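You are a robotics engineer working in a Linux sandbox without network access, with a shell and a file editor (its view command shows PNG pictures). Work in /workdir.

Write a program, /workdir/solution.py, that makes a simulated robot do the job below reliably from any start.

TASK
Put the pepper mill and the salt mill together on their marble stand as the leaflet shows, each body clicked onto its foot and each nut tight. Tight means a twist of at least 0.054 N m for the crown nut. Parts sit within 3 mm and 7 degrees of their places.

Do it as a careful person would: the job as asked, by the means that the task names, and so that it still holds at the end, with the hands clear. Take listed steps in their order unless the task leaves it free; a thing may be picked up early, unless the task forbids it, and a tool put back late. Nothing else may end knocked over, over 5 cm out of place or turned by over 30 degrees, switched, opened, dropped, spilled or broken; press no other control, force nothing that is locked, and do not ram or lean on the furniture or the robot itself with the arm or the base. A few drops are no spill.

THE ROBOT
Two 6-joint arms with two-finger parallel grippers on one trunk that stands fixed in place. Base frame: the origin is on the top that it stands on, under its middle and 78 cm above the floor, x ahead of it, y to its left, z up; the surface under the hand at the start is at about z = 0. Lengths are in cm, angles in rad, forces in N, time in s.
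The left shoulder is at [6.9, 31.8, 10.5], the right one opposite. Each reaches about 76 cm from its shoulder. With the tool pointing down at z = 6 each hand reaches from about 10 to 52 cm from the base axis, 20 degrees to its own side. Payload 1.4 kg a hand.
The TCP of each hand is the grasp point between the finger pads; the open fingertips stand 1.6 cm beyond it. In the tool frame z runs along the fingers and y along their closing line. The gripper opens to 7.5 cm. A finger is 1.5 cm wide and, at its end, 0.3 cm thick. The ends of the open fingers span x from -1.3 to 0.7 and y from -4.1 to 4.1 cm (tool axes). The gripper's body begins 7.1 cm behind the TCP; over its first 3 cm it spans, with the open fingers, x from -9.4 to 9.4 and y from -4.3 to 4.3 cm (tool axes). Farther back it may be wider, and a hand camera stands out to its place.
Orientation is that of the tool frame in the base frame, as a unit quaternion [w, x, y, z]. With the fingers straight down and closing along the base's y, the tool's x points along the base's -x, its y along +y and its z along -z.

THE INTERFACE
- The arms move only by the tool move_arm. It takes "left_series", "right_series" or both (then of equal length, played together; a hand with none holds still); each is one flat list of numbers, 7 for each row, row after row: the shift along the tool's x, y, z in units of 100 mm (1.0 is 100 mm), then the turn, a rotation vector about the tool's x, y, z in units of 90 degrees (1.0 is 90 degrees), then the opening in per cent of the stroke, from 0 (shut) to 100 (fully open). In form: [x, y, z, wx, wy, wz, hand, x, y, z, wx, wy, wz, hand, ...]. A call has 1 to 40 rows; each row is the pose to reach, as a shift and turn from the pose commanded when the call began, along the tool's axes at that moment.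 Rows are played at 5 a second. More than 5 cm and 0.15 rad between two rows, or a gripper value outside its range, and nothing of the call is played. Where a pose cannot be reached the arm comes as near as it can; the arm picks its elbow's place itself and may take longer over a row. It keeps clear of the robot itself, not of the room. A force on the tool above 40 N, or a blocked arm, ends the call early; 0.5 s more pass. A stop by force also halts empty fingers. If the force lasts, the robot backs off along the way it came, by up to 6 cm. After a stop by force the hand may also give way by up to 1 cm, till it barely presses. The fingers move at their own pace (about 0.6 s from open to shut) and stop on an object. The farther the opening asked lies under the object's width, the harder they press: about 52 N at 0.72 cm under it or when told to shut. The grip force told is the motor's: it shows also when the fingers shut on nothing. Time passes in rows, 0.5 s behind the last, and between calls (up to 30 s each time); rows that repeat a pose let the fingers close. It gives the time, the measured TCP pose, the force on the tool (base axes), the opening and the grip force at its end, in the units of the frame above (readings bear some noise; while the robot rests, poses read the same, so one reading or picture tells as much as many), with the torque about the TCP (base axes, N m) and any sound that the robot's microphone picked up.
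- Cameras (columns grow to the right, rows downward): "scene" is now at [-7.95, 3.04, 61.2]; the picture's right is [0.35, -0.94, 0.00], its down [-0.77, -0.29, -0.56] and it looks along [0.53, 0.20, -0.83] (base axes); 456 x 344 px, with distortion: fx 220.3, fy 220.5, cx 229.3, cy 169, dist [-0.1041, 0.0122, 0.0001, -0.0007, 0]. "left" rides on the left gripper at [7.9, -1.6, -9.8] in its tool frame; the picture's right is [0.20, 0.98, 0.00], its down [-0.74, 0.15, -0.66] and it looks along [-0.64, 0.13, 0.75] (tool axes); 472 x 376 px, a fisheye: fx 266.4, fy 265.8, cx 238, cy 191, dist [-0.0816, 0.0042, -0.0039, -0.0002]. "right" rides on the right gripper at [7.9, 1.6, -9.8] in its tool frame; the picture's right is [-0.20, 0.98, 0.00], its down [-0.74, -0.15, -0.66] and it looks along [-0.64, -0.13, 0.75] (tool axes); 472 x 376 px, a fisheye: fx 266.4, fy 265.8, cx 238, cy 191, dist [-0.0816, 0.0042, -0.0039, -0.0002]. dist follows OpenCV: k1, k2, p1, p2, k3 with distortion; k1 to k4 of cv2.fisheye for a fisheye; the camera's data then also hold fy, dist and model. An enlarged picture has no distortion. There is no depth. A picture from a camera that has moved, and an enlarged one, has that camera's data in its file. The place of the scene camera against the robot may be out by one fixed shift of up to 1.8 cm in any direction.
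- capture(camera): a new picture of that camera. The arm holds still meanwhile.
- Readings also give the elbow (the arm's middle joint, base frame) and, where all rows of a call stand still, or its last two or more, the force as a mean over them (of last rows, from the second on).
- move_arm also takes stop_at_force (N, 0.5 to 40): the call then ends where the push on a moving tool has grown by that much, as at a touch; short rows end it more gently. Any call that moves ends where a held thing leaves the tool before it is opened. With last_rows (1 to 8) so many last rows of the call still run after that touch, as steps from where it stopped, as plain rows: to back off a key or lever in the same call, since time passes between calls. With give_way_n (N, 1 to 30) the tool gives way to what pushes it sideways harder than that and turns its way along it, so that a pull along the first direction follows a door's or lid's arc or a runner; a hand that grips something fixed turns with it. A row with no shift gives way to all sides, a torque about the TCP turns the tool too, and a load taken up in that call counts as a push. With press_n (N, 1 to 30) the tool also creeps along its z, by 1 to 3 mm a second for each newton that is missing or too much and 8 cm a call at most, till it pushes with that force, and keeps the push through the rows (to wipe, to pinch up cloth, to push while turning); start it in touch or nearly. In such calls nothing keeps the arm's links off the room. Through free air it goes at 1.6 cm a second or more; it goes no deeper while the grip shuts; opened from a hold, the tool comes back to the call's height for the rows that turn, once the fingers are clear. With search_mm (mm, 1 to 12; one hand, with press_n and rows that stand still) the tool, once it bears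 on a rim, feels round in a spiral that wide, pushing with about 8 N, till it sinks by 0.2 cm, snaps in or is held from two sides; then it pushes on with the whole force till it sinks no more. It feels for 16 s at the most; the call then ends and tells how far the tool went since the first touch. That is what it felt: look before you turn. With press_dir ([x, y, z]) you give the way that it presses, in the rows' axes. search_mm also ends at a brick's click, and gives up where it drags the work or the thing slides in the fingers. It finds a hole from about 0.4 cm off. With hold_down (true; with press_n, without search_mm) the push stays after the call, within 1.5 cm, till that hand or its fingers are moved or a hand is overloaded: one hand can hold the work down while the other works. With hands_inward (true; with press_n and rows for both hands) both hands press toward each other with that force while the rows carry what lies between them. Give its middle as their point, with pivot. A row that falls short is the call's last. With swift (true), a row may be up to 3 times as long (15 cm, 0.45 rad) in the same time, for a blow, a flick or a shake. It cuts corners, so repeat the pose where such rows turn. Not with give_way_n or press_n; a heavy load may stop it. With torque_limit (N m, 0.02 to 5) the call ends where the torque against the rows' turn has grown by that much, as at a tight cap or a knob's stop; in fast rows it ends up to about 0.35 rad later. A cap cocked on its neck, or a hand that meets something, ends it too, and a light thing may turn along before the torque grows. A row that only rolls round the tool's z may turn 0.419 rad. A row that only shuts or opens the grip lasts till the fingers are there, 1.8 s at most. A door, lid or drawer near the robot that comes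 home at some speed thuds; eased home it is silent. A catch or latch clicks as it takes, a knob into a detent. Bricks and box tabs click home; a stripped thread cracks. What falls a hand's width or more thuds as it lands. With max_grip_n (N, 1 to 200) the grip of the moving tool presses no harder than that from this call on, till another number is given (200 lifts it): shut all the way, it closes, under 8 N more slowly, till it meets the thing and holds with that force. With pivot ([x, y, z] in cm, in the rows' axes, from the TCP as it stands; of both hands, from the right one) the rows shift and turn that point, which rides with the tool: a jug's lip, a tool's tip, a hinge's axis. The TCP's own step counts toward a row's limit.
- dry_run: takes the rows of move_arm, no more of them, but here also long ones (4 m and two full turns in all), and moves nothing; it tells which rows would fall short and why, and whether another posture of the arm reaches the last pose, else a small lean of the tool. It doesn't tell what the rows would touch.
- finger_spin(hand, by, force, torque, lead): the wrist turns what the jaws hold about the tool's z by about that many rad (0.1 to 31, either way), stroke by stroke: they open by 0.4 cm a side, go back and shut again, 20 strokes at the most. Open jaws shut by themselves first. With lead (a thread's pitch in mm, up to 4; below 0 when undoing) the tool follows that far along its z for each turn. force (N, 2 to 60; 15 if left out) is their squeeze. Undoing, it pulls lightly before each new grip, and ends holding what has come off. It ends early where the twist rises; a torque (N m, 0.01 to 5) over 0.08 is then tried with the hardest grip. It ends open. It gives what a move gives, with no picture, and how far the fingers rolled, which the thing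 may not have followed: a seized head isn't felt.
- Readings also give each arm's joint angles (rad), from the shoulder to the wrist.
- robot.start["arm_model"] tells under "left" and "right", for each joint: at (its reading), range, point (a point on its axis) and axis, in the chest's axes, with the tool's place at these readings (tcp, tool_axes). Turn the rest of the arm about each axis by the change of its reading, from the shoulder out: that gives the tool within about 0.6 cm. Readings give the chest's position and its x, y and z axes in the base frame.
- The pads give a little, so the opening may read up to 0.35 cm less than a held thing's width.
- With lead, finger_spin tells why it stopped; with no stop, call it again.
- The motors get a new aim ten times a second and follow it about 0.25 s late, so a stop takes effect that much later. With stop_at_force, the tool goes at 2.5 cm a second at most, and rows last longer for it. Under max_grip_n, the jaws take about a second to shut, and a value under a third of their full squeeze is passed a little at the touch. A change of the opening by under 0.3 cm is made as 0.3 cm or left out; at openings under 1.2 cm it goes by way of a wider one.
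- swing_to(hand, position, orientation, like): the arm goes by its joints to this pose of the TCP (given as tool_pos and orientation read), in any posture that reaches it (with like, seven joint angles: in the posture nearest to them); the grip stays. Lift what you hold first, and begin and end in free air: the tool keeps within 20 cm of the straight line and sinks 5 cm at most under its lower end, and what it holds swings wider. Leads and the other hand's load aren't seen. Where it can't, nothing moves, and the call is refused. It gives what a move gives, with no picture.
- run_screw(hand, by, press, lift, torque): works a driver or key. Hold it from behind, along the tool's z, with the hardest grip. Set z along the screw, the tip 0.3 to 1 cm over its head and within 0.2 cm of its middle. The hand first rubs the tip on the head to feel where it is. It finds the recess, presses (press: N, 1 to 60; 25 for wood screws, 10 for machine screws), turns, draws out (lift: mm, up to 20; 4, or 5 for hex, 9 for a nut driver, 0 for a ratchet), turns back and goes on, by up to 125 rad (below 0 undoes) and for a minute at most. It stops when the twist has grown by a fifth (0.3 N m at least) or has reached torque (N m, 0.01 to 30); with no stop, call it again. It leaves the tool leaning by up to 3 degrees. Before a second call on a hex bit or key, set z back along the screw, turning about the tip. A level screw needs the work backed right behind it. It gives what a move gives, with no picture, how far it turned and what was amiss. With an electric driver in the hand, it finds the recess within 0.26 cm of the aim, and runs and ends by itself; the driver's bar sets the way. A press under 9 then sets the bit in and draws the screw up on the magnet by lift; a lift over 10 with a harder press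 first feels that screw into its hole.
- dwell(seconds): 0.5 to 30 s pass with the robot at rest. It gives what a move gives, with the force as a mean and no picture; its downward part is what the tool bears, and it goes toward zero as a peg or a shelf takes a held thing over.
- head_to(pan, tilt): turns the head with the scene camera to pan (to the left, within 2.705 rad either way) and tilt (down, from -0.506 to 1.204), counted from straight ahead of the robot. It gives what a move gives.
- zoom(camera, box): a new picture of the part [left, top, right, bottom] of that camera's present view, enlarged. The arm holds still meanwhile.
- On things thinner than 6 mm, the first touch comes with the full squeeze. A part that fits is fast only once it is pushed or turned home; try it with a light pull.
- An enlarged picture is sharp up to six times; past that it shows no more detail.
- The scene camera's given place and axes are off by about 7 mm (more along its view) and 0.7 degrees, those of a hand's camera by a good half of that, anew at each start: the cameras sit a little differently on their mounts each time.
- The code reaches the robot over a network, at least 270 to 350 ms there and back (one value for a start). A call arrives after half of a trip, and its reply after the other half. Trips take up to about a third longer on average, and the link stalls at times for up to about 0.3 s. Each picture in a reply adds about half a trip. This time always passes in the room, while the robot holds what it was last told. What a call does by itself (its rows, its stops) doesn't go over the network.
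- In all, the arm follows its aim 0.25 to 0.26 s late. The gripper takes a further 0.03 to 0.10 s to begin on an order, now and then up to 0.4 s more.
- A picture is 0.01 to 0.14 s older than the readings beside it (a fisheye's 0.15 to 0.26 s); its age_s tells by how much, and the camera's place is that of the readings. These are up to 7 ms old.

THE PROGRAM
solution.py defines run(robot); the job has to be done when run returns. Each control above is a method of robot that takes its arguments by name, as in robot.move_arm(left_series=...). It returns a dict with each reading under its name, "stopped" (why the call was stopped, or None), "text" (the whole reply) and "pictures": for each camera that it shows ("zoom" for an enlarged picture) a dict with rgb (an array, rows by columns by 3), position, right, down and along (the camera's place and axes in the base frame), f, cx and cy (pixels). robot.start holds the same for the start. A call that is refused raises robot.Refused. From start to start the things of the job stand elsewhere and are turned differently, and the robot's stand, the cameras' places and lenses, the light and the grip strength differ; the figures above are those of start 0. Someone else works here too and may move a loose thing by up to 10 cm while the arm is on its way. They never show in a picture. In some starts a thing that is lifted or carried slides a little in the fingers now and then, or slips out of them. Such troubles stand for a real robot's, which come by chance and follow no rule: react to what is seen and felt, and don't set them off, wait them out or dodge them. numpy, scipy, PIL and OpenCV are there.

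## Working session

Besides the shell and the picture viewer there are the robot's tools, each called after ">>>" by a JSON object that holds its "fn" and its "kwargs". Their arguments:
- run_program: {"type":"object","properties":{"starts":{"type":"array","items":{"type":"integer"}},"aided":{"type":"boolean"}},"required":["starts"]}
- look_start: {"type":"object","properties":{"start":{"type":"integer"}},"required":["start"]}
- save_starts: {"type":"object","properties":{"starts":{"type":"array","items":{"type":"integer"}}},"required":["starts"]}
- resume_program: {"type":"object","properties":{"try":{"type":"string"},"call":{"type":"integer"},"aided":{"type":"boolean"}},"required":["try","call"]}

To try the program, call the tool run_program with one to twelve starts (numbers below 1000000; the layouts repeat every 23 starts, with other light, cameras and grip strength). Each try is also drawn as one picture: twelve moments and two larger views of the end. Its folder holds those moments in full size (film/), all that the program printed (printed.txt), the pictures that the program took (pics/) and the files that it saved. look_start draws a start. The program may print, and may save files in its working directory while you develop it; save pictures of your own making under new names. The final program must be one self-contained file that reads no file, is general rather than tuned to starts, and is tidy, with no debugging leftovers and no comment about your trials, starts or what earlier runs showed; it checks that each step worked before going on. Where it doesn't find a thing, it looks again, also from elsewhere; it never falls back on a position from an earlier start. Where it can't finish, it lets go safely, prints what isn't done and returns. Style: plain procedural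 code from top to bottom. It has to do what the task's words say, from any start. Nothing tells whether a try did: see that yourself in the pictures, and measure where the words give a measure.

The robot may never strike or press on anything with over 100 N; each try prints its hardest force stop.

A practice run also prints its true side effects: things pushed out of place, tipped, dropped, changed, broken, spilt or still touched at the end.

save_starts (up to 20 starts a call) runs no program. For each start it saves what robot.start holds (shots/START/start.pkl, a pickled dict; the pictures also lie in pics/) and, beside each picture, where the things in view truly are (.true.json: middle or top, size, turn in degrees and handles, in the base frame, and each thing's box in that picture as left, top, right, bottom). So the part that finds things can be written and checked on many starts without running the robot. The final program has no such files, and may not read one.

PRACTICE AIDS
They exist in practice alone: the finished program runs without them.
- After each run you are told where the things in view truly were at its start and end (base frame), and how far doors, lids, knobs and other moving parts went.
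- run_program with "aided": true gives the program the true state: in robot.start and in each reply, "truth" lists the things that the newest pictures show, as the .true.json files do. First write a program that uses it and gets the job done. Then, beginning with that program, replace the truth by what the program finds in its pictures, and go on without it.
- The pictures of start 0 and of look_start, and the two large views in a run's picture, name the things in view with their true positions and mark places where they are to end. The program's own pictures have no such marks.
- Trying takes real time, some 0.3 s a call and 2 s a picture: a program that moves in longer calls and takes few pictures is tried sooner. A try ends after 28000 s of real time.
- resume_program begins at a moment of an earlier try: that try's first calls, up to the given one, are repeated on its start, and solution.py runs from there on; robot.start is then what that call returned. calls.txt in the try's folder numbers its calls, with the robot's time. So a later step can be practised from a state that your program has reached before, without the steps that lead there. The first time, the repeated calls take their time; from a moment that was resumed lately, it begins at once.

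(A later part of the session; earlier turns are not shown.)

```bash
cd /workdir; cat src/3_sight.py src/4_survey.py
```

```text
# ---------------------------------------------------------------- pictures

def camera_of(picture):
    image = np.sqrt(picture['rgb'].astype(np.float32) / 255 + 0.02)
    return SimpleNamespace(
        pos=np.array(picture['position'], float),
        R=squared_up(np.c_[picture['right'], picture['down'], picture['along']]),
        focal=np.array([picture['f'], picture.get('fy', picture['f'])]),
        centre=np.array([picture['cx'], picture['cy']]), size=np.array(image.shape[1::-1]),
        model=picture.get('model'), dist=picture.get('dist'),
        rgb=picture['rgb'], image=cv2.GaussianBlur(image, (0, 0), 0.7), fields={}, blinds=[])


def project(cam, X):
    v = (X - cam.pos) @ cam.R
    xy = v[..., :2] / np.maximum(v[..., 2:], 1e-3)
    if cam.model:
        r = np.linalg.norm(xy, axis=-1, keepdims=True) + 1e-9
        bent = np.arctan(r) if cam.model == 'fisheye' else r
        xy = xy * bent / r * (1 + cam.dist[0] * bent ** 2 + cam.dist[1] * bent ** 4)
    return xy * cam.focal + cam.centre


def in_frame(cam, pixels, border=3):
    return ((pixels > border) & (pixels < cam.size - 1 - border)).all(-1)


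def hand_camera_pose(q=None, errors=None):
    P, R = tool_pose(q, errors)
    return P + R @ S.mount.pos, R @ S.mount.R


def blinds_for(camera):
    """Half-spaces of the convex pieces of the arm that hide things from a camera."""
    P, R = tool_pose()
    pieces = [piece @ R.T + P for piece in hand_pieces(S.width)]
    if camera == 'left':
        return [half_spaces(piece) for piece in pieces[:-2]]
    joints, cube = [*chain(S.q)[2][1:], P + R @ [-4.4, 0, -12]], box(*[(-3.5, 3.5)] * 3)
    pieces += [np.vstack([a + cube, b + cube]) for a, b in zip(joints, joints[1:])]
    return [half_spaces(piece) for piece in pieces]


def look(points, margin, camera='left'):
    """An enlarged picture that shows these points with a margin (cm) round them."""
    lens = S.lens[camera]
    if camera == 'left':
        lens.pos, lens.R = hand_camera_pose()
    points = np.atleast_2d(points)
    pixels = project(lens, points)
    border = margin * lens.focal[0] / np.linalg.norm(points - lens.pos, axis=1)[:, None]
    low, high = (pixels - border).min(0), (pixels + border).max(0)
    half = np.clip((high - low).max() / 2, lens.size[0] / 12, lens.size[1] / 2 - 1)
    middle = np.clip((low + high) / 2, half, lens.size - half)
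    reply = S.robot.zoom(camera=camera, box=[int(v) for v in np.r_[middle - half, middle + half]])
    cam = camera_of(reply['pictures']['zoom'])
    cam.pos, cam.R, cam.blinds = lens.pos.copy(), lens.R.copy(), blinds_for(camera)
    return cam


def sample(image, pixels):
    pixels = pixels.astype(np.float32)
    return cv2.remap(image, pixels[..., 0], pixels[..., 1], cv2.INTER_LINEAR, borderMode=cv2.BORDER_REPLICATE)


# ---------------------------------------------------------------- outlines

def line(a, b, step):
    """Points along a straight edge, each with its direction and how far it may be smoothed."""
    a, b = np.array(a, float), np.array(b, float)
    count = int(np.ceil(np.linalg.norm(b - a) / step))
    u = (np.arange(count)[:, None] + 0.5) / count
    return np.c_[a + u * (b - a), np.tile(unit(b - a), (count, 1)), np.full(count, 0.26)]


def turned_outline(profile, eye, step):
    """Silhouette and sharp rims of a turned part, in its own frame."""
    far, bearing = np.hypot(eye[0], eye[1]), np.arctan2(eye[1], eye[0])
    sides = np.roll(profile, -1, 0) - profile
    normals = unit(np.c_[sides[:, 1], -sides[:, 0]])
    edges = []
    for i, (r, z) in enumerate(profile):
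        count = int(2 * np.pi * r / step)
        angle = (np.arange(count) + 0.5) * 2 * np.pi / max(count, 1)
        before, after = (n[0] * (far * np.cos(angle) - r) + n[1] * (eye[2] - z) > 0 for n in normals[[i - 1, i]])
        angle = angle[(before ^ after) | (before & after & (normals[i - 1] @ normals[i] < 0.6))] + bearing
        c, s = np.cos(angle), np.sin(angle)
        edges.append(np.c_[r * c, r * s, z + 0 * c, -s, c, 0 * c, 0 * c])
        if normals[i, 0] > 0.01:
            grazing = (r - normals[i, 1] * (eye[2] - z) / normals[i, 0]) / far
            if abs(grazing) < 1:
                r1, z1 = profile[i] + sides[i]
                for a in bearing + np.arccos(grazing) * np.array([1, -1]):
                    c, s = np.cos(a), np.sin(a)
                    edges.append(line((r * c, r * s, z), (r1 * c, r1 * s, z1), step))
    return np.vstack(edges)


def stand_outline(eye, step):
    (hx, hy), (lx, ly), edges = STAND_HALF, LABEL_HALF, []
    for side, y in zip((1, -1), SEAT_Y.values()):
        z = -STAND_THICK * (side * eye[0] > hx)
        edges.append(line((side * hx, -hy, z), (side * hx, hy, z), step))
        z = -STAND_THICK * (side * eye[1] > hy)
        edges.append(line((-hx, side * hy, z), (hx, side * hy, z), step))
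        for k in (1, -1):
            edges.append(line((LABEL_X + k * lx, y - ly + .4, 0), (LABEL_X + k * lx, y + ly - .4, 0), step))
            edges.append(line((LABEL_X - .3, y + k * ly, 0), (LABEL_X + .3, y + k * ly, 0), step))
        angle = np.arange(0, 2 * np.pi, step / radius('rim'))
        c, s = np.cos(angle), np.sin(angle)
        near = c * eye[0] + s * (eye[1] - y) > 0
        for r, raised in ((PROFILE['rim'][0, 0], near), (radius('rim'), ~near)):
            edges.append(np.c_[r * c, y + r * s, height('rim') * raised, -s, c, 0 * c, 0 * c])
    return np.vstack(edges)


def fingers_outline(width, eye, step):
    edges = []
    for side in (1, -1):
        corners = finger_corners(width, side)
        for level, (a, b) in enumerate(zip(corners[:-2], corners[1:-1])):
            normals = np.cross(np.roll(a, -1, 0) - a, b - a)
            normals *= np.sign(((a - a.mean(0)) * normals).sum(1))[:, None]
            facing = ((eye - a) * normals).sum(1) > 0
            edges += [line(a[k], b[k], step) for k in range(4) if facing[k] != facing[k - 1]]
            edges += [line(a[k], a[(k + 1) % 4], step / 2) for k in range(4) if facing[k] and level == 0]
    return np.vstack(edges)


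def hidden_by_turned(part, X, eye):
    """Which points a turned part hides from the eye."""
    start, way = (X - part.pos) @ part.R, unit(eye - X) @ part.R
    a = PROFILE[part.kind] - [0.015, 0]
    side = np.roll(a, -1, 0) - a
    rise = np.where(np.abs(side[:, 1]) < 1e-3, 1e-3, side[:, 1])
    slope = side[:, 0] / rise
    r0, dr = a[:, 0] + slope * (start[:, 2:] - a[:, 1]), slope * way[:, 2:]
    A = (way[:, :2] ** 2).sum(1, keepdims=True) - dr ** 2
    B = (way[:, :2] * start[:, :2]).sum(1, keepdims=True) - r0 * dr
    disc = B ** 2 - A * ((start[:, :2] ** 2).sum(1, keepdims=True) - r0 ** 2)
    hidden = np.zeros(len(X), bool)
    for sign in (1, -1):
        t = (-B + sign * np.sqrt(np.maximum(disc, 0))) / (A + 1e-12)
        u = (start[:, 2:] + t * way[:, 2:] - a[:, 1]) / rise
        hidden |= ((disc > 0) & (t > 0.08) & (u >= 0) & (u <= 1)).any(1)
    return hidden


def hidden_by_hand(cam, X):
    hidden = np.zeros(len(X), bool)
    for planes in cam.blinds:
        towards = (cam.pos - X) @ planes[:, :3].T
        t = -(X @ planes[:, :3].T + planes[:, 3]) / (towards + 1e-12)
        hidden |= np.where(towards < 0, t, 0).max(1).clip(0) < np.where(towards >= 0, t, 1).min(1).clip(None, 1)
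    return hidden


def outline(cam, item, others=(), spacing=4.0, clipped=True):
    """Rows of (point, direction, smoothing length) for the edges of a thing that the camera sees."""
    eye = (cam.pos - item.pos) @ item.R
    step = spacing * np.linalg.norm(eye) / cam.focal[0]
    if item.kind == 'stand':
        edges = stand_outline(eye, step)
    elif item.kind == 'fingers':
        edges = fingers_outline(item.width, eye, step)
    else:
        edges = turned_outline(PROFILE[item.kind], eye, step)
    edges = np.c_[edges[:, :3] @ item.R.T + item.pos, edges[:, 3:6] @ item.R.T, edges[:, 6]]
    if clipped:
        edges = edges[in_frame(cam, project(cam, edges[:, :3]))]
        if item.kind != 'fingers':
            edges = edges[~hidden_by_hand(cam, edges[:, :3])]
    sight = unit(on_axis(item, 1) - cam.pos)
    for other in [item] + [o for o in others if o is not item]:
        if other.kind in PROFILE and (item.kind == 'stand' or np.linalg.norm(
                np.cross(on_axis(other, height(other.kind) / 2) - cam.pos, sight)) < 5 + height(other.kind) + (
                height(item.kind) if item.kind in PROFILE else 0)):
            edges = edges[~hidden_by_turned(other, edges[:, :3], cam.pos)]
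    return edges


def in_picture(cam, edges):
    """Pixels of edge points and the unit normals of the edges there."""
    pixels = project(cam, edges[:, :3])
    along = unit(project(cam, edges[:, :3] + 0.01 * edges[:, 3:6]) - pixels)
    return pixels, np.c_[-along[:, 1], along[:, 0]]


# ---------------------------------------------------------------- matching

def edge_field(cam, blur):
    """Direction of the edges at this scale as a doubled angle, fading out where they are faint."""
    blur = 1.4 ** np.round(np.log(max(blur, 1.0)) / np.log(1.4))
    if blur not in cam.fields:
        soft = cv2.GaussianBlur(cam.image, (0, 0), blur) * (blur * 2.5 / 8)
        gx, gy = cv2.Sobel(soft, -1, 1, 0), cv2.Sobel(soft, -1, 0, 1)
        xx, xy, yy = (gx * gx).sum(2), (gx * gy).sum(2), (gy * gy).sum(2)
        cam.fields[blur] = (np.dstack([xx - yy, 2 * xy]) / (xx + yy + 0.05 ** 2)[..., None]).astype(np.float32)
    return cam.fields[blur]


def match(cam, edges, shifts, grain):
    """How well the edges agree with the picture for each shift; grain is the shifts' spacing."""
    if len(edges) < 8:
        return np.zeros(len(shifts))
    edges = edges[np.linspace(0, len(edges) - 1, min(len(edges), 160)).astype(int)]
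    nx, ny = in_picture(cam, edges)[1].T
    field = edge_field(cam, 0.4 * grain * cam.focal[0] / np.linalg.norm(edges[:, :3].mean(0) - cam.pos))
    pixels = project(cam, edges[None, :, :3] + shifts[:, None])
    found = sample(field, pixels)
    agree = np.maximum(found[..., 0] * (nx * nx - ny * ny) + found[..., 1] * 2 * nx * ny, 0) ** 2
    return (agree * in_frame(cam, pixels)).mean(1)


def grid(reach, grain, a=(1, 0, 0), b=(0, 1, 0)):
    u = np.arange(-round(reach / grain), round(reach / grain) + 1) * grain
    return (u[:, None, None] * np.asarray(a) + u[None, :, None] * np.asarray(b)).reshape(-1, 3)


def best_shift(cam, items, others, reach, axes):
    """The shift along two axes at which the items' outlines match best, and how well they do."""
    others = items + [o for o in others if not any(o is item for item in items)]
    edges, shift = np.vstack([outline(cam, item, others) for item in items]), np.zeros(3)
    for span, grain in ((reach, max(reach / 14, 0.04)), (reach / 7, max(reach / 40, 0.02))):
        shifts = shift + grid(span, grain, axes[:, 0], axes[:, 1])
        scores = match(cam, edges, shifts, grain) * (1 - 0.1 * (shifts ** 2).sum(1) / reach ** 2)
        shift = shifts[scores.argmax()]
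    return shift, scores.max()


def snap(cam, item, others, reach, axes=np.eye(3)):
    shift, score = best_shift(cam, [item], others, reach, axes)
    item.pos = item.pos + shift
    return score


def nearest_edges(cam, edges, width):
    """For each edge point: the offset along its normal to a strong edge near by, and its strength."""
    pixels, normals = in_picture(cam, edges)
    span = np.maximum(3, edges[:, 6] * cam.focal[0] / np.linalg.norm(edges[:, :3] - cam.pos, axis=1))
    along = normals[:, ::-1] * [1, -1] * span[:, None]
    steps = np.arange(-width - 1, width + 1.01, 0.5)
    across = pixels[:, None] + steps[:, None] * normals[:, None]
    strip = sum(sample(cam.image, across + k * along[:, None]) for k in np.arange(-3, 4) / 7) / 7
    slope = np.linalg.norm(strip[:, 2:] - strip[:, :-2], axis=2)
    left, middle, right = slope[:, :-2], slope[:, 1:-1], slope[:, 2:]
    merit = ((middle > left) & (middle >= right)) * np.minimum(middle, 0.1) * np.exp(-1.4 * (steps[2:-2] / width) ** 2)
    best = np.arange(len(edges)), merit.argmax(1)
    curve = np.minimum(left[best] - 2 * middle[best] + right[best], -1e-6)
    offset = steps[2:-2][best[1]] + np.clip(0.25 * (left[best] - right[best]) / curve, -0.5, 0.5)
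    return normals, offset, np.clip(middle[best] / 0.03, 0, 1) * (merit[best] > 0)


def slack(item, shift=(0, 0, 0), turn=(0, 0, 0), axes=np.eye(3), about=None):
    """How far a thing or camera may be from its supposed pose: along and about the given axes."""
    arm = np.zeros(3) if about is None else item.pos - about
    turns = axes * turn
    return item, np.block([[axes * shift, np.cross(turns.T, arm).T], [np.zeros((3, 3)), turns]])


def refine(cams, items, slacks, others=(), widths=(10, 7, 5, 4, 3, 2.5)):
    """Move the things and cameras with slack until the outlines of the items lie on picture edges.

    Each item gets `support`, the share of its outline that is confirmed. Returns the covariance.
    """
    others = list(items) + [o for o in others if not any(o is item for item in items)]
    spent = np.zeros(6 * len(slacks))
    for width in widths:
        rows, offsets, strengths, owners = [np.zeros((0, len(spent)))], [[]], [[]], [[]]
        for cam in cams:
            for number, item in enumerate(items):
                edges = outline(cam, item, others)
                if not len(edges):
                    continue
                normals, offset, strength = nearest_edges(cam, edges, width)
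                X = edges[:, :3]
                pull = np.stack([((project(cam, X + 1e-3 * e) - project(cam, X)) * normals).sum(1) / 1e-3
                                 for e in np.eye(3)], 1)
                rows.append(np.hstack([((mover is item) - (mover is cam))
                                       * np.c_[pull, np.cross(X - mover.pos, pull)] @ basis for mover, basis in slacks]))
                offsets.append(offset)
                strengths.append(strength)
                owners.append(np.full(len(X), number))
        J, offset, strength, owner = np.vstack(rows), *map(np.concatenate, (offsets, strengths, owners))
        scale, change = max(0.8, 0.35 * width), np.zeros(len(spent))
        for _ in range(8):
            weight = strength / (1 + ((offset - J @ change) / scale) ** 2) ** 2 / (3 * scale) ** 2
            information = J.T @ (J * weight[:, None]) + np.eye(len(spent))
            change = np.linalg.solve(information, J.T @ (weight * offset) - spent)
        spent += change
        for (mover, basis), part in zip(slacks, change.reshape(-1, 6)):
            motion = basis @ part
            mover.pos, mover.R = mover.pos + motion[:3], rot(motion[3:]) @ mover.R
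    confirmed = strength * (np.abs(offset - J @ change) < 1.5)
    for number, item in enumerate(items):
        item.support = confirmed[owner == number].sum() / max((owner == number).sum(), 20)
    basis = slacks[0][1]
    return basis @ np.linalg.inv(information)[:6, :6] @ basis.T


# ---------------------------------------------------------------- calibration

def bearing(point):
    out = point - S.arm.points[0]
    return np.arctan2(out[1], out[0])


def lookout(heading, distance=17, z=25, tilt=27 * DEG):
    """A pose above everything on the table, looking outward from the arm's base."""
    base = S.arm.points[0]
    return (np.array([base[0] + distance * np.cos(heading), base[1] + distance * np.sin(heading), z]),
            tool_axes(heading, tilt))


def rise_from_start():
    """Go straight up, then draw the hand in and to the left, out of the scene camera's view."""
    reset_aim()
    P, R = tool_pose()
    heading = bearing(P)
    move((P + UP * max(0, 14.5 - P[2]), R), (np.r_[P[:2], 25], tool_axes(heading, 30 * DEG)), lookout(heading))
    glide(*lookout(60 * DEG))


def calibrate_mount():
    """Find where the hand camera sits, from the outline of the open fingers."""
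    for _ in range(3):
        P, R = tool_pose()
        cam = look(P + np.array([(0, -4.2, 1), (0, 4.2, 1), (-2, 0, -3)]) @ R.T, 1.5)
        guesses = [thing('fingers', P + depth * unit(P - cam.pos), R, width=S.width)
                   for depth in np.arange(-1.6, 1.7, 0.2)]
        fingers = max(guesses, key=lambda guess: snap(cam, guess, (), 1.4, cam.R))
        refine([cam], [fingers], [slack(fingers, [.5] * 3)])
        S.mount.pos = S.mount.pos - R.T @ (fingers.pos - P)
        if fingers.support > 0.62:
            return
        glide(*lookout(bearing(P) - 25 * DEG))
    raise Trouble('the fingers were not seen clearly')


def find_stand():
    """Search the scene camera's picture for the stand, at any place and turn."""
    lens = S.lens['scene']
    z = BLOCK_THICK + STAND_THICK
    ahead = lens.pos + lens.R[:, 2] * (z - lens.pos[2]) / lens.R[2, 2]
    for middle in [ahead + offset for offset in ([0, 0, 0], [0, 25, 0], [0, -25, 0], [20, 0, 0])]:
        cam = look(middle, 32, 'scene')
        guesses = []
        shifts = grid(24, 0.6)
        for yaw in np.arange(0, 180, 6) * DEG:
            scores = match(cam, outline(cam, thing('stand', middle, rot(UP * yaw)), spacing=6), shifts, 0.8)
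            guesses.append((scores.max(), middle + shifts[scores.argmax()], yaw))
        for _, pos, yaw in sorted(guesses, key=lambda g: -g[0])[:3]:
            close = look(pos, 12, 'scene')
            stands = [thing('stand', pos, rot(UP * (yaw + flip))) for flip in (0, np.pi)]
            for stand in stands:
                snap(close, stand, (), 2.0)
                refine([close], [stand], [slack(stand, [1, 1, 1], [.01, .01, .1])])
            stand = max(stands, key=lambda s: s.support)
            if stand.support > 0.55:
                pos = close.pos + (stand.pos - close.pos) * (z - close.pos[2]) / (stand.pos - close.pos)[2]
                S.stand = thing('stand', pos, rot(UP * np.arctan2(stand.R[1, 0], stand.R[0, 0])))
                return stand.pos
    raise Trouble('the marble stand was not found')


def sight_stand(reach, others=()):
    """Measure the hand camera's pose against the stand and refit the arm's errors to all such sights."""
    corners = S.stand.pos + np.array([(x, y, 0) for x in (-4.6, 4.6) for y in (-9, 9)]) @ S.stand.R.T
    cam = look(corners, 0.7 + reach)
    best = None
    for yaw in np.array([0, -4, 4, -8, 8][:5 if reach > 2 else 1]) * DEG:
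        stand = thing('stand', S.stand.pos, rot(UP * yaw) @ S.stand.R)
        snap(cam, stand, others, reach)
        spread = refine([cam], [stand], [slack(stand, [reach] * 3, [.03 * reach] * 3)], others,
                        (12, 10, 8, 6, 4, 3, 2.5))
        if best is None or stand.support > best[0].support:
            best = stand, spread
        if stand.support > 0.75:
            break
    stand, spread = best
    if stand.support < 0.55:
        return False
    doubt = spread + np.diag([.04] * 3 + [.002] * 3) ** 2
    S.sights.append((S.q, (stand.pos - cam.pos) @ cam.R, cam.R.T @ stand.R, np.linalg.inv(np.linalg.cholesky(doubt))))
    fit_errors()
    return True


def fit_errors():
    def misses(x):
        errors, pos, R = x[:-4] * ERROR_SPREAD, x[-4:-1], rot(UP * x[-1])
        out = [x[:-4], [(pos[2] - BLOCK_THICK - STAND_THICK) / 0.5]]
        for q, seen_pos, seen_R, whiten in S.sights:
            eye, axes = hand_camera_pose(q, errors)
            out.append(whiten @ np.r_[eye + axes @ seen_pos - pos, rotvec(axes @ seen_R @ R.T)])
        return np.concatenate(out)

    x = np.r_[S.errors / ERROR_SPREAD, S.stand.pos, np.arctan2(S.stand.R[1, 0], S.stand.R[0, 0])]
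    miss = misses(x)
    J = np.array([(misses(x + 1e-3 * e) - miss) / 1e-3 for e in np.eye(len(x))]).T
    for step in range(8):
        weight = 1 / np.sqrt(1 + (miss / 2) ** 2 * (step > 1))
        x = x - np.linalg.solve(J.T @ (J * weight[:, None]), J.T @ (weight * miss))
        miss = misses(x)
    S.errors, S.stand.pos, S.stand.R = x[:-4] * ERROR_SPREAD, x[-4:-1], rot(UP * x[-1])


def calibrate_arm():
    """Look at the stand from several postures, the low ones last."""
    S.sights = []
    for turn, side, back, z, tilt in ((0, 0, 13, 25, 27), (40, 0, 6, 22, 30), (0, 8, 9, 23, 38), (-40, 0, 6, 22, 30),
                                      (0, -7, 9, 22, 20), (25, 0, 7, 14, 8), (-20, 0, 6, 14, 38), (0, 0, 3, 22, 22)):
        heading = bearing(S.stand.pos)
        P = S.stand.pos + rot(UP * (heading + turn * DEG)) @ [-back, side, 0]
        move((np.r_[P[:2], z], tool_axes(heading + turn * DEG, tilt * DEG)))
        sight_stand(4.0 if len(S.sights) < 1 else 2.0 if len(S.sights) < 3 else 1.2)
    if len(S.sights) < 5:
        raise Trouble('the stand was not seen well enough to calibrate the arm')


def get_ready(robot):
    S.robot, S.parts, S.holders, S.held = robot, {}, [], None
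    learn_arm(robot.start)
    S.lens = {camera: camera_of(robot.start['pictures'][camera]) for camera in ('left', 'scene')}
    P, R = chain(S.q)[:2]
    S.mount = thing('mount', (S.lens['left'].pos - P) @ R, R.T @ S.lens['left'].R)
    rise_from_start()
    calibrate_mount()
    seen = find_stand()
    glide(*lookout(30 * DEG))
    calibrate_arm()
    S.lens['scene'].pos = S.lens['scene'].pos + S.stand.pos - seen
```

```bash
cd /workdir; cat src/5_parts.py src/6_moves.py src/7_pick.py
```

```text
# ---------------------------------------------------------------- finding the parts

def colours_at(cam, X, others):
    """Logarithms of red/green, green/blue and blue at those of the points that the camera sees."""
    X = X[in_frame(cam, project(cam, X)) & ~hidden_by_hand(cam, X)]
    for other in others:
        X = X[~hidden_by_turned(other, X, cam.pos)]
    if not len(X):
        return np.zeros((0, 3))
    r, g, b = np.log(sample(cam.rgb, project(cam, X)[None])[0] + 8.0).T
    return np.c_[r - g, g - b, b]


def circle(part, r, h, count=24):
    angle = np.arange(count) * 2 * np.pi / count
    return on_axis(part, h) + r * np.c_[np.cos(angle), np.sin(angle)] @ part.R[:, :2].T


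def appearance(cams, part, others):
    """How much of the ground round a part is board, and the part's colour against that ground."""
    ground, colours = [], []
    r, h = {'shaft': (0.6, 2.2), 'ring': (1.45, 1.9)}.get(part.kind, (0.7 * radius(part.kind), 0.6 * height(part.kind)))
    for cam in cams:
        around = colours_at(cam, circle(part, footprint(part.kind) + 0.6, 0), others + [part])
        on_board = (np.abs(around[:, :2] - S.board_colour) < [0.14, 0.22]).all(1)
        own = colours_at(cam, circle(part, r, h), others)
        ground += list(on_board)
        if len(own) > 8 and on_board.sum() > 2:
            colours.append(np.median(own, axis=0) - np.median(around[on_board], axis=0))
    return (np.mean(ground), np.median(colours, axis=0)) if colours else (0.0, np.zeros(3))


def mills_for(kind, colour):
    """The mills that a part of this colour may belong to."""
    wood = ['salt'] if colour[0] < -0.4 else ['pepper'] if colour[0] > 0.17 and colour[1] > 0.05 else []
    if kind in WOODEN:
        return wood
    if wood or colour[1] > (0.08 if kind == 'ring' else -0.08):
        return []
    if kind in ('ring', 'shaft'):
        return ['salt' if colour[2] > 0.2 else 'pepper']
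    return list(MILLS)


def footprint(kind):
    return radius('holder' if kind == 'shaft' else kind)


def with_holder(part):
    """A part on the board together with what it stands in."""
    if part.kind != 'shaft':
        return [part]
    return [part, thing('holder', np.r_[on_axis(part, 1.2)[:2], board_z()])]


def seen_score(cams, part, others, shifts, grain):
    """Match of a part's outline in all pictures that show it, for each shift."""
    total, views = np.zeros(len(shifts)), 0.6
    centres = on_axis(part, min(height(part.kind) / 2, 2)) + shifts
    for cam in cams:
        seen = in_frame(cam, project(cam, centres), 8) & ~hidden_by_hand(cam, centres)
        for other in others:
            seen &= ~hidden_by_turned(other, centres, cam.pos)
        if seen.any():
            edges = np.vstack([outline(cam, piece, with_holder(part), 3, False) for piece in with_holder(part)])
            edges = edges[edges[:, 2] < board_z() + 5] if part.kind == 'shaft' else edges
            total = total + seen * match(cam, edges, shifts, grain)
            views = views + seen
    return total / views


def has_room(pos, kind, others):
    on_stand = np.abs((pos - S.stand.pos) @ S.stand.R)[..., :2] < np.add(STAND_HALF, footprint(kind) - 0.6)
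    free = ~on_stand.all(-1)
    for other in others:
        free = free & (flat_distance(pos, other.pos) > footprint(kind) + footprint(other.kind) - 0.6)
    return free


def candidates(cams, kind, others):
    """Places on the board that look like this kind of part, the likeliest first."""
    grain = 0.2 if radius(kind) < 1.2 else 0.3
    shifts, found = grid(3, grain), []
    for tile in np.r_[S.stand.pos[:2], board_z()] + grid(42, 6):
        if 12 < flat_distance(tile, S.arm.points[0]) < 54:
            scores = seen_score(cams, thing(kind, tile), [], shifts, grain) * has_room(tile + shifts, kind, others)
            for _ in range(3):
                best = scores.argmax()
                found.append((scores[best], tile + shifts[best]))
                scores[flat_distance(shifts, shifts[best]) < 1.5] = 0
    parts = []
    for score, pos in sorted(found, key=lambda f: -f[0]):
        if score < 0.12 or len(parts) > 9:
            break
        part = thing(kind, pos)
        ground, part.colour = appearance(cams, part, others)
        if ground > 0.45 and mills_for(kind, part.colour):
            shifts = grid(0.6, 0.1)
            scores = seen_score(cams, part, others, shifts, 0.15)
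            part.pos, part.score = pos + shifts[scores.argmax()], scores.max() * min(1, ground / 0.7)
            parts.append(part)
    return sorted(parts, key=lambda p: -p.score)


def find_lean(cams, shaft, others, reach):
    """Turn a shaft about its lower end to where its rod is seen."""
    leans, pivot = grid(reach, reach / 14), on_axis(shaft, 1.0)
    scores = np.zeros(len(leans))
    for cam in cams:
        edges = outline(cam, shaft, others, 2)
        for h in np.arange(4, 14, 1.5):
            piece = edges[np.abs((edges[:, :3] - shaft.pos) @ shaft.R[:, 2] - h) < 0.75]
            scores += match(cam, piece, leans * (h - 1), max(0.08, reach / 14 * h))
    best = leans[(scores * (1 - 0.1 * (leans ** 2).sum(1) / reach ** 2)).argmax()]
    shaft.R = swing(shaft.R[:, 2], unit(shaft.R[:, 2] + best)) @ shaft.R
    shaft.pos = pivot - shaft.R[:, 2]


def study_shaft(shaft):
    """Look at a shaft from two sides, since it may lean in its holder."""
    holder, cams = shaft.holder, []
    for turn in np.array([-30, 30]) * np.sign(bearing(shaft.pos) - bearing(tool_pose()[0])) * DEG:
        heading = bearing(shaft.pos) + turn
        glide(*raised(shaft.pos + rot(UP * heading) @ [-9, 0, 0], tool_axes(heading, 23 * DEG), 23))
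        cam = look([shaft.pos, on_axis(shaft, 14)], 3.5)
        cam.pos -= best_shift(cam, [holder, thing('cone', shaft.pos)], things(shaft), 1.8, cam.R)[0]
        cams.append(cam)
    find_lean(cams, shaft, things(), 0.28)
    refine(cams, [shaft, holder], [slack(shaft, [.05] * 3, [.05, .05, 0], about=on_axis(shaft, 1)),
                                   *[slack(cam, [.2] * 3) for cam in cams]], things())


def things(but=None):
    """Everything that stands on the board or the stand."""
    return [t for t in [*S.parts.values(), *S.holders] if t is not but and t is not S.held]


def survey():
    """Look over the whole board and find the parts that are still loose."""
    S.parts = {key: part for key, part in S.parts.items() if part.fitted}
    S.holders = [part.holder for part in S.parts.values() if part.kind == 'shaft']
    cams = []
    for turn in np.arange(-48, 61, 18) * DEG:
        glide(*lookout(bearing(S.stand.pos) + turn, 16, 22.5, 21 * DEG))
        eye, axes = hand_camera_pose()
        cams.append(look(eye + axes @ [0, -4, 30], 15))
    before = S.stand.pos + box((-6, -7, -8), range(-8, 9), [-STAND_THICK]) @ S.stand.R.T
    S.board_colour = np.median(np.vstack([colours_at(cam, before, things()) for cam in cams]), axis=0)[:2]
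    for kind in ('body', 'foot', 'head', 'ring', 'shaft', 'spring', 'nut'):
        if all((mill, kind) in S.parts for mill in MILLS):
            continue
        for part in candidates(cams, kind, things()):
            mills = [mill for mill in mills_for(kind, part.colour) if (mill, kind) not in S.parts]
            if mills and has_room(part.pos, kind, things()):
                part.mill, part.fitted = mills[0], False
                S.parts[part.mill, kind] = part
                if kind == 'shaft':
                    part.holder = with_holder(part)[1]
                    S.holders.append(part.holder)
    S.area = half_spaces(np.array([t.pos[:2] for t in things()] + [S.stand.pos[:2] + k for k in np.eye(2)]))
    for shaft in [part for part in S.parts.values() if part.kind == 'shaft' and not part.fitted]:
        study_shaft(shaft)


# ---------------------------------------------------------------- moving among the parts

def surface(part):
    """Points on a turned part, about 0.8 cm apart."""
    profile = PROFILE[part.kind]
    section = np.vstack([np.linspace(a, b, int(np.linalg.norm(b - a) / 0.8) + 1, endpoint=False)
                         for a, b in zip(profile, np.roll(profile, -1, 0))])
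    return np.vstack([circle(part, r, h, int(8 * r) + 3) for r, h in section])


def obstacles(*but):
    top = S.stand.pos + box(np.linspace(-4.6, 4.6, 10), np.linspace(-9, 9, 19), [0]) @ S.stand.R.T
    return np.vstack([top] + [surface(t) for t in things() if not any(t is b for b in but)])


def clearance(poses, opening, cloud, held=None):
    """Least distance of the hand and what it holds from the cloud of points and from the board."""
    pieces = hand_pieces(opening)
    rear = np.vstack(pieces[4:])
    if held is not None:
        inside = thing(held.kind, *held.hold)
        pieces.append(np.vstack([circle(inside, radius(held.kind), h, 10) for h in (0, height(held.kind))]))
    pieces, gap = [half_spaces(piece) for piece in pieces], np.inf
    for P, R in poses:
        X = (cloud[flat_distance(cloud, P) < 20] - P) @ R
        gap = min([gap, (rear @ R[2]).min() + P[2] - board_z()]
                  + [(X @ planes[:, :3].T + planes[:, 3]).max(1).min(initial=np.inf) for planes in pieces])
    return gap


def raised(P, R, z):
    """The pose lifted to at least z, and leaning outward as far as the arm needs to reach it."""
    if z <= P[2]:
        return P, R
    P, outward = np.r_[P[:2], z], rot(UP * bearing(P)) @ [0, -1, 0]
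    for more in np.arange(0, 46, 5) * DEG:
        if joint_room(posture_for(P, rot(outward * more) @ R)) > 0.04:
            return P, rot(outward * more) @ R
    raise Trouble('a pose is out of reach')


def travel(P, R, opening=None):
    """Go up, across and down to a pose, at the lowest height that clears everything."""
    ends, cloud, best = [S.q, reachable_posture(P, R)], obstacles(), (-np.inf, None)
    opening = S.opening if opening is None else opening
    width = S.width if S.held else max(opening, S.width)
    needed = min(1.8, clearance([tool_pose(q) for q in ends], width, cloud, S.held) - 0.1)
    for z in np.arange(max(tool_pose()[0][2], P[2]), 33, 1.5):
        try:
            rise, fall = ([q] + postures_along(q, [raised(*tool_pose(q), z)], 3.2) for q in ends)
        except Trouble:
            continue
        postures = rise[1:] + postures_between(rise[-1], fall[-1]) + fall[-2::-1]
        gap = clearance([tool_pose(q) for q in postures], width, cloud, S.held)
        best = max(best, (gap, postures), key=lambda b: b[0])
        if gap >= needed:
            break
    if best[0] < min(needed, 0.5):
        raise Trouble('there is no free way for the hand')
    play(aims_along(best[1]), [opening] * len(best[1]))


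def shoulder_arc(about):
    """How the point `about` (tool frame) moves for each rad of the shoulder."""
    P, R = chain(S.q)[:2]
    return jacobian(S.q, P + R @ about)[:3, 1]


def miss_below(goal, about):
    """By how much the shoulder's arc would carry the point `about` past the goal."""
    P, R = tool_pose()
    miss, arc = goal - P - R @ about, shoulder_arc(about)
    return (miss - arc * miss[2] / arc[2])[:2]


def trim(goal, about, tolerance):
    """Aim the shoulder's arc at the goal. The wrist is rocked less and less, which overcomes its friction."""
    bias = np.zeros(3)
    for _ in range(2):
        miss = miss_below(goal, about)
        P, R = chain(S.q)[:2]
        J, arc = jacobian(S.q, P + R @ about)[:, 3:], shoulder_arc(about)
        A = np.vstack([J[:2] - np.outer(arc[:2] / arc[2], J[2]), 2.5 * J[3:]])
        wrist = S.q[3:] + np.linalg.lstsq(A, np.r_[miss, 0, 0, 0], rcond=None)[0]
        play([np.r_[(S.q - DROOP)[:3], wrist + bias + swing_size * FRICTION[3:]]
              for swing_size in np.repeat([1.4, -1.3, 1.15, -1.0, 0.85, -0.6, 0], 2)[:-1]])
        if np.linalg.norm(miss_below(goal, about)) < tolerance:
            return
        bias += 0.6 * (wrist - S.q[3:])


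def dip(depth, about):
    """Lower the hand by the shoulder alone; friction holds the other joints."""
    turn, rest = -depth / shoulder_arc(about)[2], S.q - DROOP
    count = int(abs(depth) / 0.2) + 2
    play([rest + np.eye(6)[1] * (turn * u + np.sign(turn) * FRICTION[1]) for u in np.linspace(0, 1, count)])


def pushing(force, about):
    """The change of aim that makes the point `about` push with this force (N)."""
    P, R = chain(S.q)[:2]
    return jacobian(S.q, P + R @ about)[:3].T @ force / 100 / STIFFNESS


# ---------------------------------------------------------------- picking up

# Height of the fingertips on the part, its width there, opening to come with, squeeze (N), tilts (degrees).
GRIP = {
    'foot': SimpleNamespace(h=0.65, width=5.0, opening=6.8, force=20, tilts=(18, 24, 30)),
    'shaft': SimpleNamespace(h=7.0, width=0.6, opening=4.0, force=25, tilts=(35, 40)),
    'ring': SimpleNamespace(h=1.6, width=3.2, opening=5.0, force=20, tilts=(42, 39)),
    'spring': SimpleNamespace(h=1.6, width=1.16, opening=3.0, force=8, tilts=(36, 40)),
    'body': SimpleNamespace(h=3.4, width=4.5, opening=7.0, force=45, tilts=(32, 36)),
    'head': SimpleNamespace(h=0.8, width=5.05, opening=7.0, force=20, tilts=(25, 30)),
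    'nut': SimpleNamespace(h=0.4, width=1.68, opening=3.4, force=12, tilts=(24, 28)),
}


def grasp_pose(part, heading, tilt):
    R = swing(UP, part.R[:, 2]) @ tool_axes(heading, tilt)
    return on_axis(part, GRIP[part.kind].h) - R @ TIP, R


def hover_pose(part, heading, tilt):
    """Just above the part, or just before a shaft."""
    P, R = grasp_pose(part, heading, tilt)
    if part.kind == 'shaft':
        return P + rot(UP * heading) @ [-3.5, 0, 2.5], R
    return P + UP * (height(part.kind) - GRIP[part.kind].h + 1.3), R


def overhang(P, R):
    """How far the hand stands out over the surroundings, beyond the area of the parts."""
    palm = P + box((-9.5, 1.3), (-5.5, 5.5), [-7]) @ R.T
    return max(0, (palm[:, :2] @ S.area[:, :2].T + S.area[:, 2]).max() - 5)


def share_seen(eye, part, others):
    X = circle(part, radius(part.kind), 0.3, 12)
    return 1 - np.any([X[:, 0] > np.inf] + [hidden_by_turned(other, X, eye) for other in others], axis=0).mean()


def heading_merit(mill, heading):
    """At a mill the hand should point outward, yet crosswise to the scene camera's view."""
    view = unit((seat(mill) - S.lens['scene'].pos) * [1, 1, 0])
    return 2 * min(abs(np.cross(view, rot(UP * heading)[:, 0])[2]), 0.8) - 0.8 * (heading - bearing(seat(mill))) ** 2


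def plan_grasp(part):
    """The heading and tilt with the most room and a free view."""
    grip, cloud, plans = GRIP[part.kind], obstacles(part), []
    for rank, tilt in enumerate(np.array(grip.tilts) * DEG):
        for turn in np.arange(-84, 85, 12) * DEG:
            heading = bearing(part.pos) + turn
            hover, (P, R) = hover_pose(part, heading, tilt), grasp_pose(part, heading, tilt)
            poses = [hover, ((hover[0] + P) / 2, R), (P, R), (P + 3 * UP, R)]
            room = min(joint_room(posture_for(*pose)) for pose in poses)
            if room > 0.04:
                gap = clearance(poses, grip.opening, cloud)
                view = share_seen(hover[0] + R @ S.mount.pos, part, things(part))
                merit = min(gap, 2.2) + 5 * min(room, 0.2) + view - 0.3 * (abs(turn) + rank + overhang(P, R))
                if part.kind == 'shaft':
                    merit += max(heading_merit(part.mill, heading + k) for k in np.arange(-2, 3) * np.pi / 2)
                plans.append((merit - 10 * (gap < 0.2), heading, tilt))
    if not plans or max(plans)[0] < -5:
        raise Trouble(f'there is no room to grip {name(part)}')
    return max(plans)[1:]


def sight_loose(part, reach):
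    """Measure a loose part afresh with the hand camera. Tells whether it is there."""
    cam = look([part.pos, on_axis(part, height(part.kind))], radius(part.kind) + 0.5 + reach)
    if part.kind == 'shaft':
        shift = best_shift(cam, [part.holder, part], things(), reach, np.eye(3))[0]
        part.pos, part.holder.pos = part.pos + shift, part.holder.pos + shift
        find_lean([cam], part, things(), 0.04)
        refine([cam], [part, part.holder], [slack(part, [.2, .2, .1], [.02, .02, 0]),
                                            slack(part.holder, [.2, .2, .1])], things())
    else:
        snap(cam, part, things(), reach)
        refine([cam], [part], [slack(part, [.3, .3, .2])], things(), (14, 10, 7, 5, 4, 3, 2.5))
    return part.support > 0.45


def hold(part):
    """Note where the part now sits in the hand."""
    P, R = tool_pose()
    part.hold = (part.pos - P) @ R, R.T @ part.R


def gripped(part):
    return 0.6 * GRIP[part.kind].width < S.width < GRIP[part.kind].width + 0.6


def off_grip(part):
    P, R = tool_pose()
    return on_axis(part, GRIP[part.kind].h) - P - R @ TIP


def pick(part):
    grip = GRIP[part.kind]
    heading, tilt = plan_grasp(part)
    travel(*hover_pose(part, heading, tilt), grip.opening)
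    if not sight_loose(part, 2.0):
        raise Trouble(f'{name(part)} is not where it was')
    move(hover_pose(part, heading, tilt), grasp_pose(part, heading, tilt), step=1.5)
    for _ in range(3):
        if not sight_loose(part, 0.6):
            raise Trouble(f'{name(part)} is not between the fingers')
        if np.linalg.norm(off_grip(part)) < 0.4:
            break
        move(grasp_pose(part, heading, tilt))
    if np.linalg.norm(miss_below(on_axis(part, grip.h), TIP)) > 0.12:
        trim(on_axis(part, grip.h), TIP, 0.1)
    if abs(off_grip(part)[2]) > 0.1:
        dip(-off_grip(part)[2], TIP)
    set_jaws(0, max_grip_n=grip.force)
    if not gripped(part):
        raise Trouble(f'{name(part)} was not gripped')
    hold(part)
    part.hold[0][1] -= (part.hold[0] + grip.h * part.hold[1][:, 2])[1]
    S.held = part
    P, R = part.home = tool_pose()
    move((P + 3.5 * part.R[:, 2], R), step=1.2)
```

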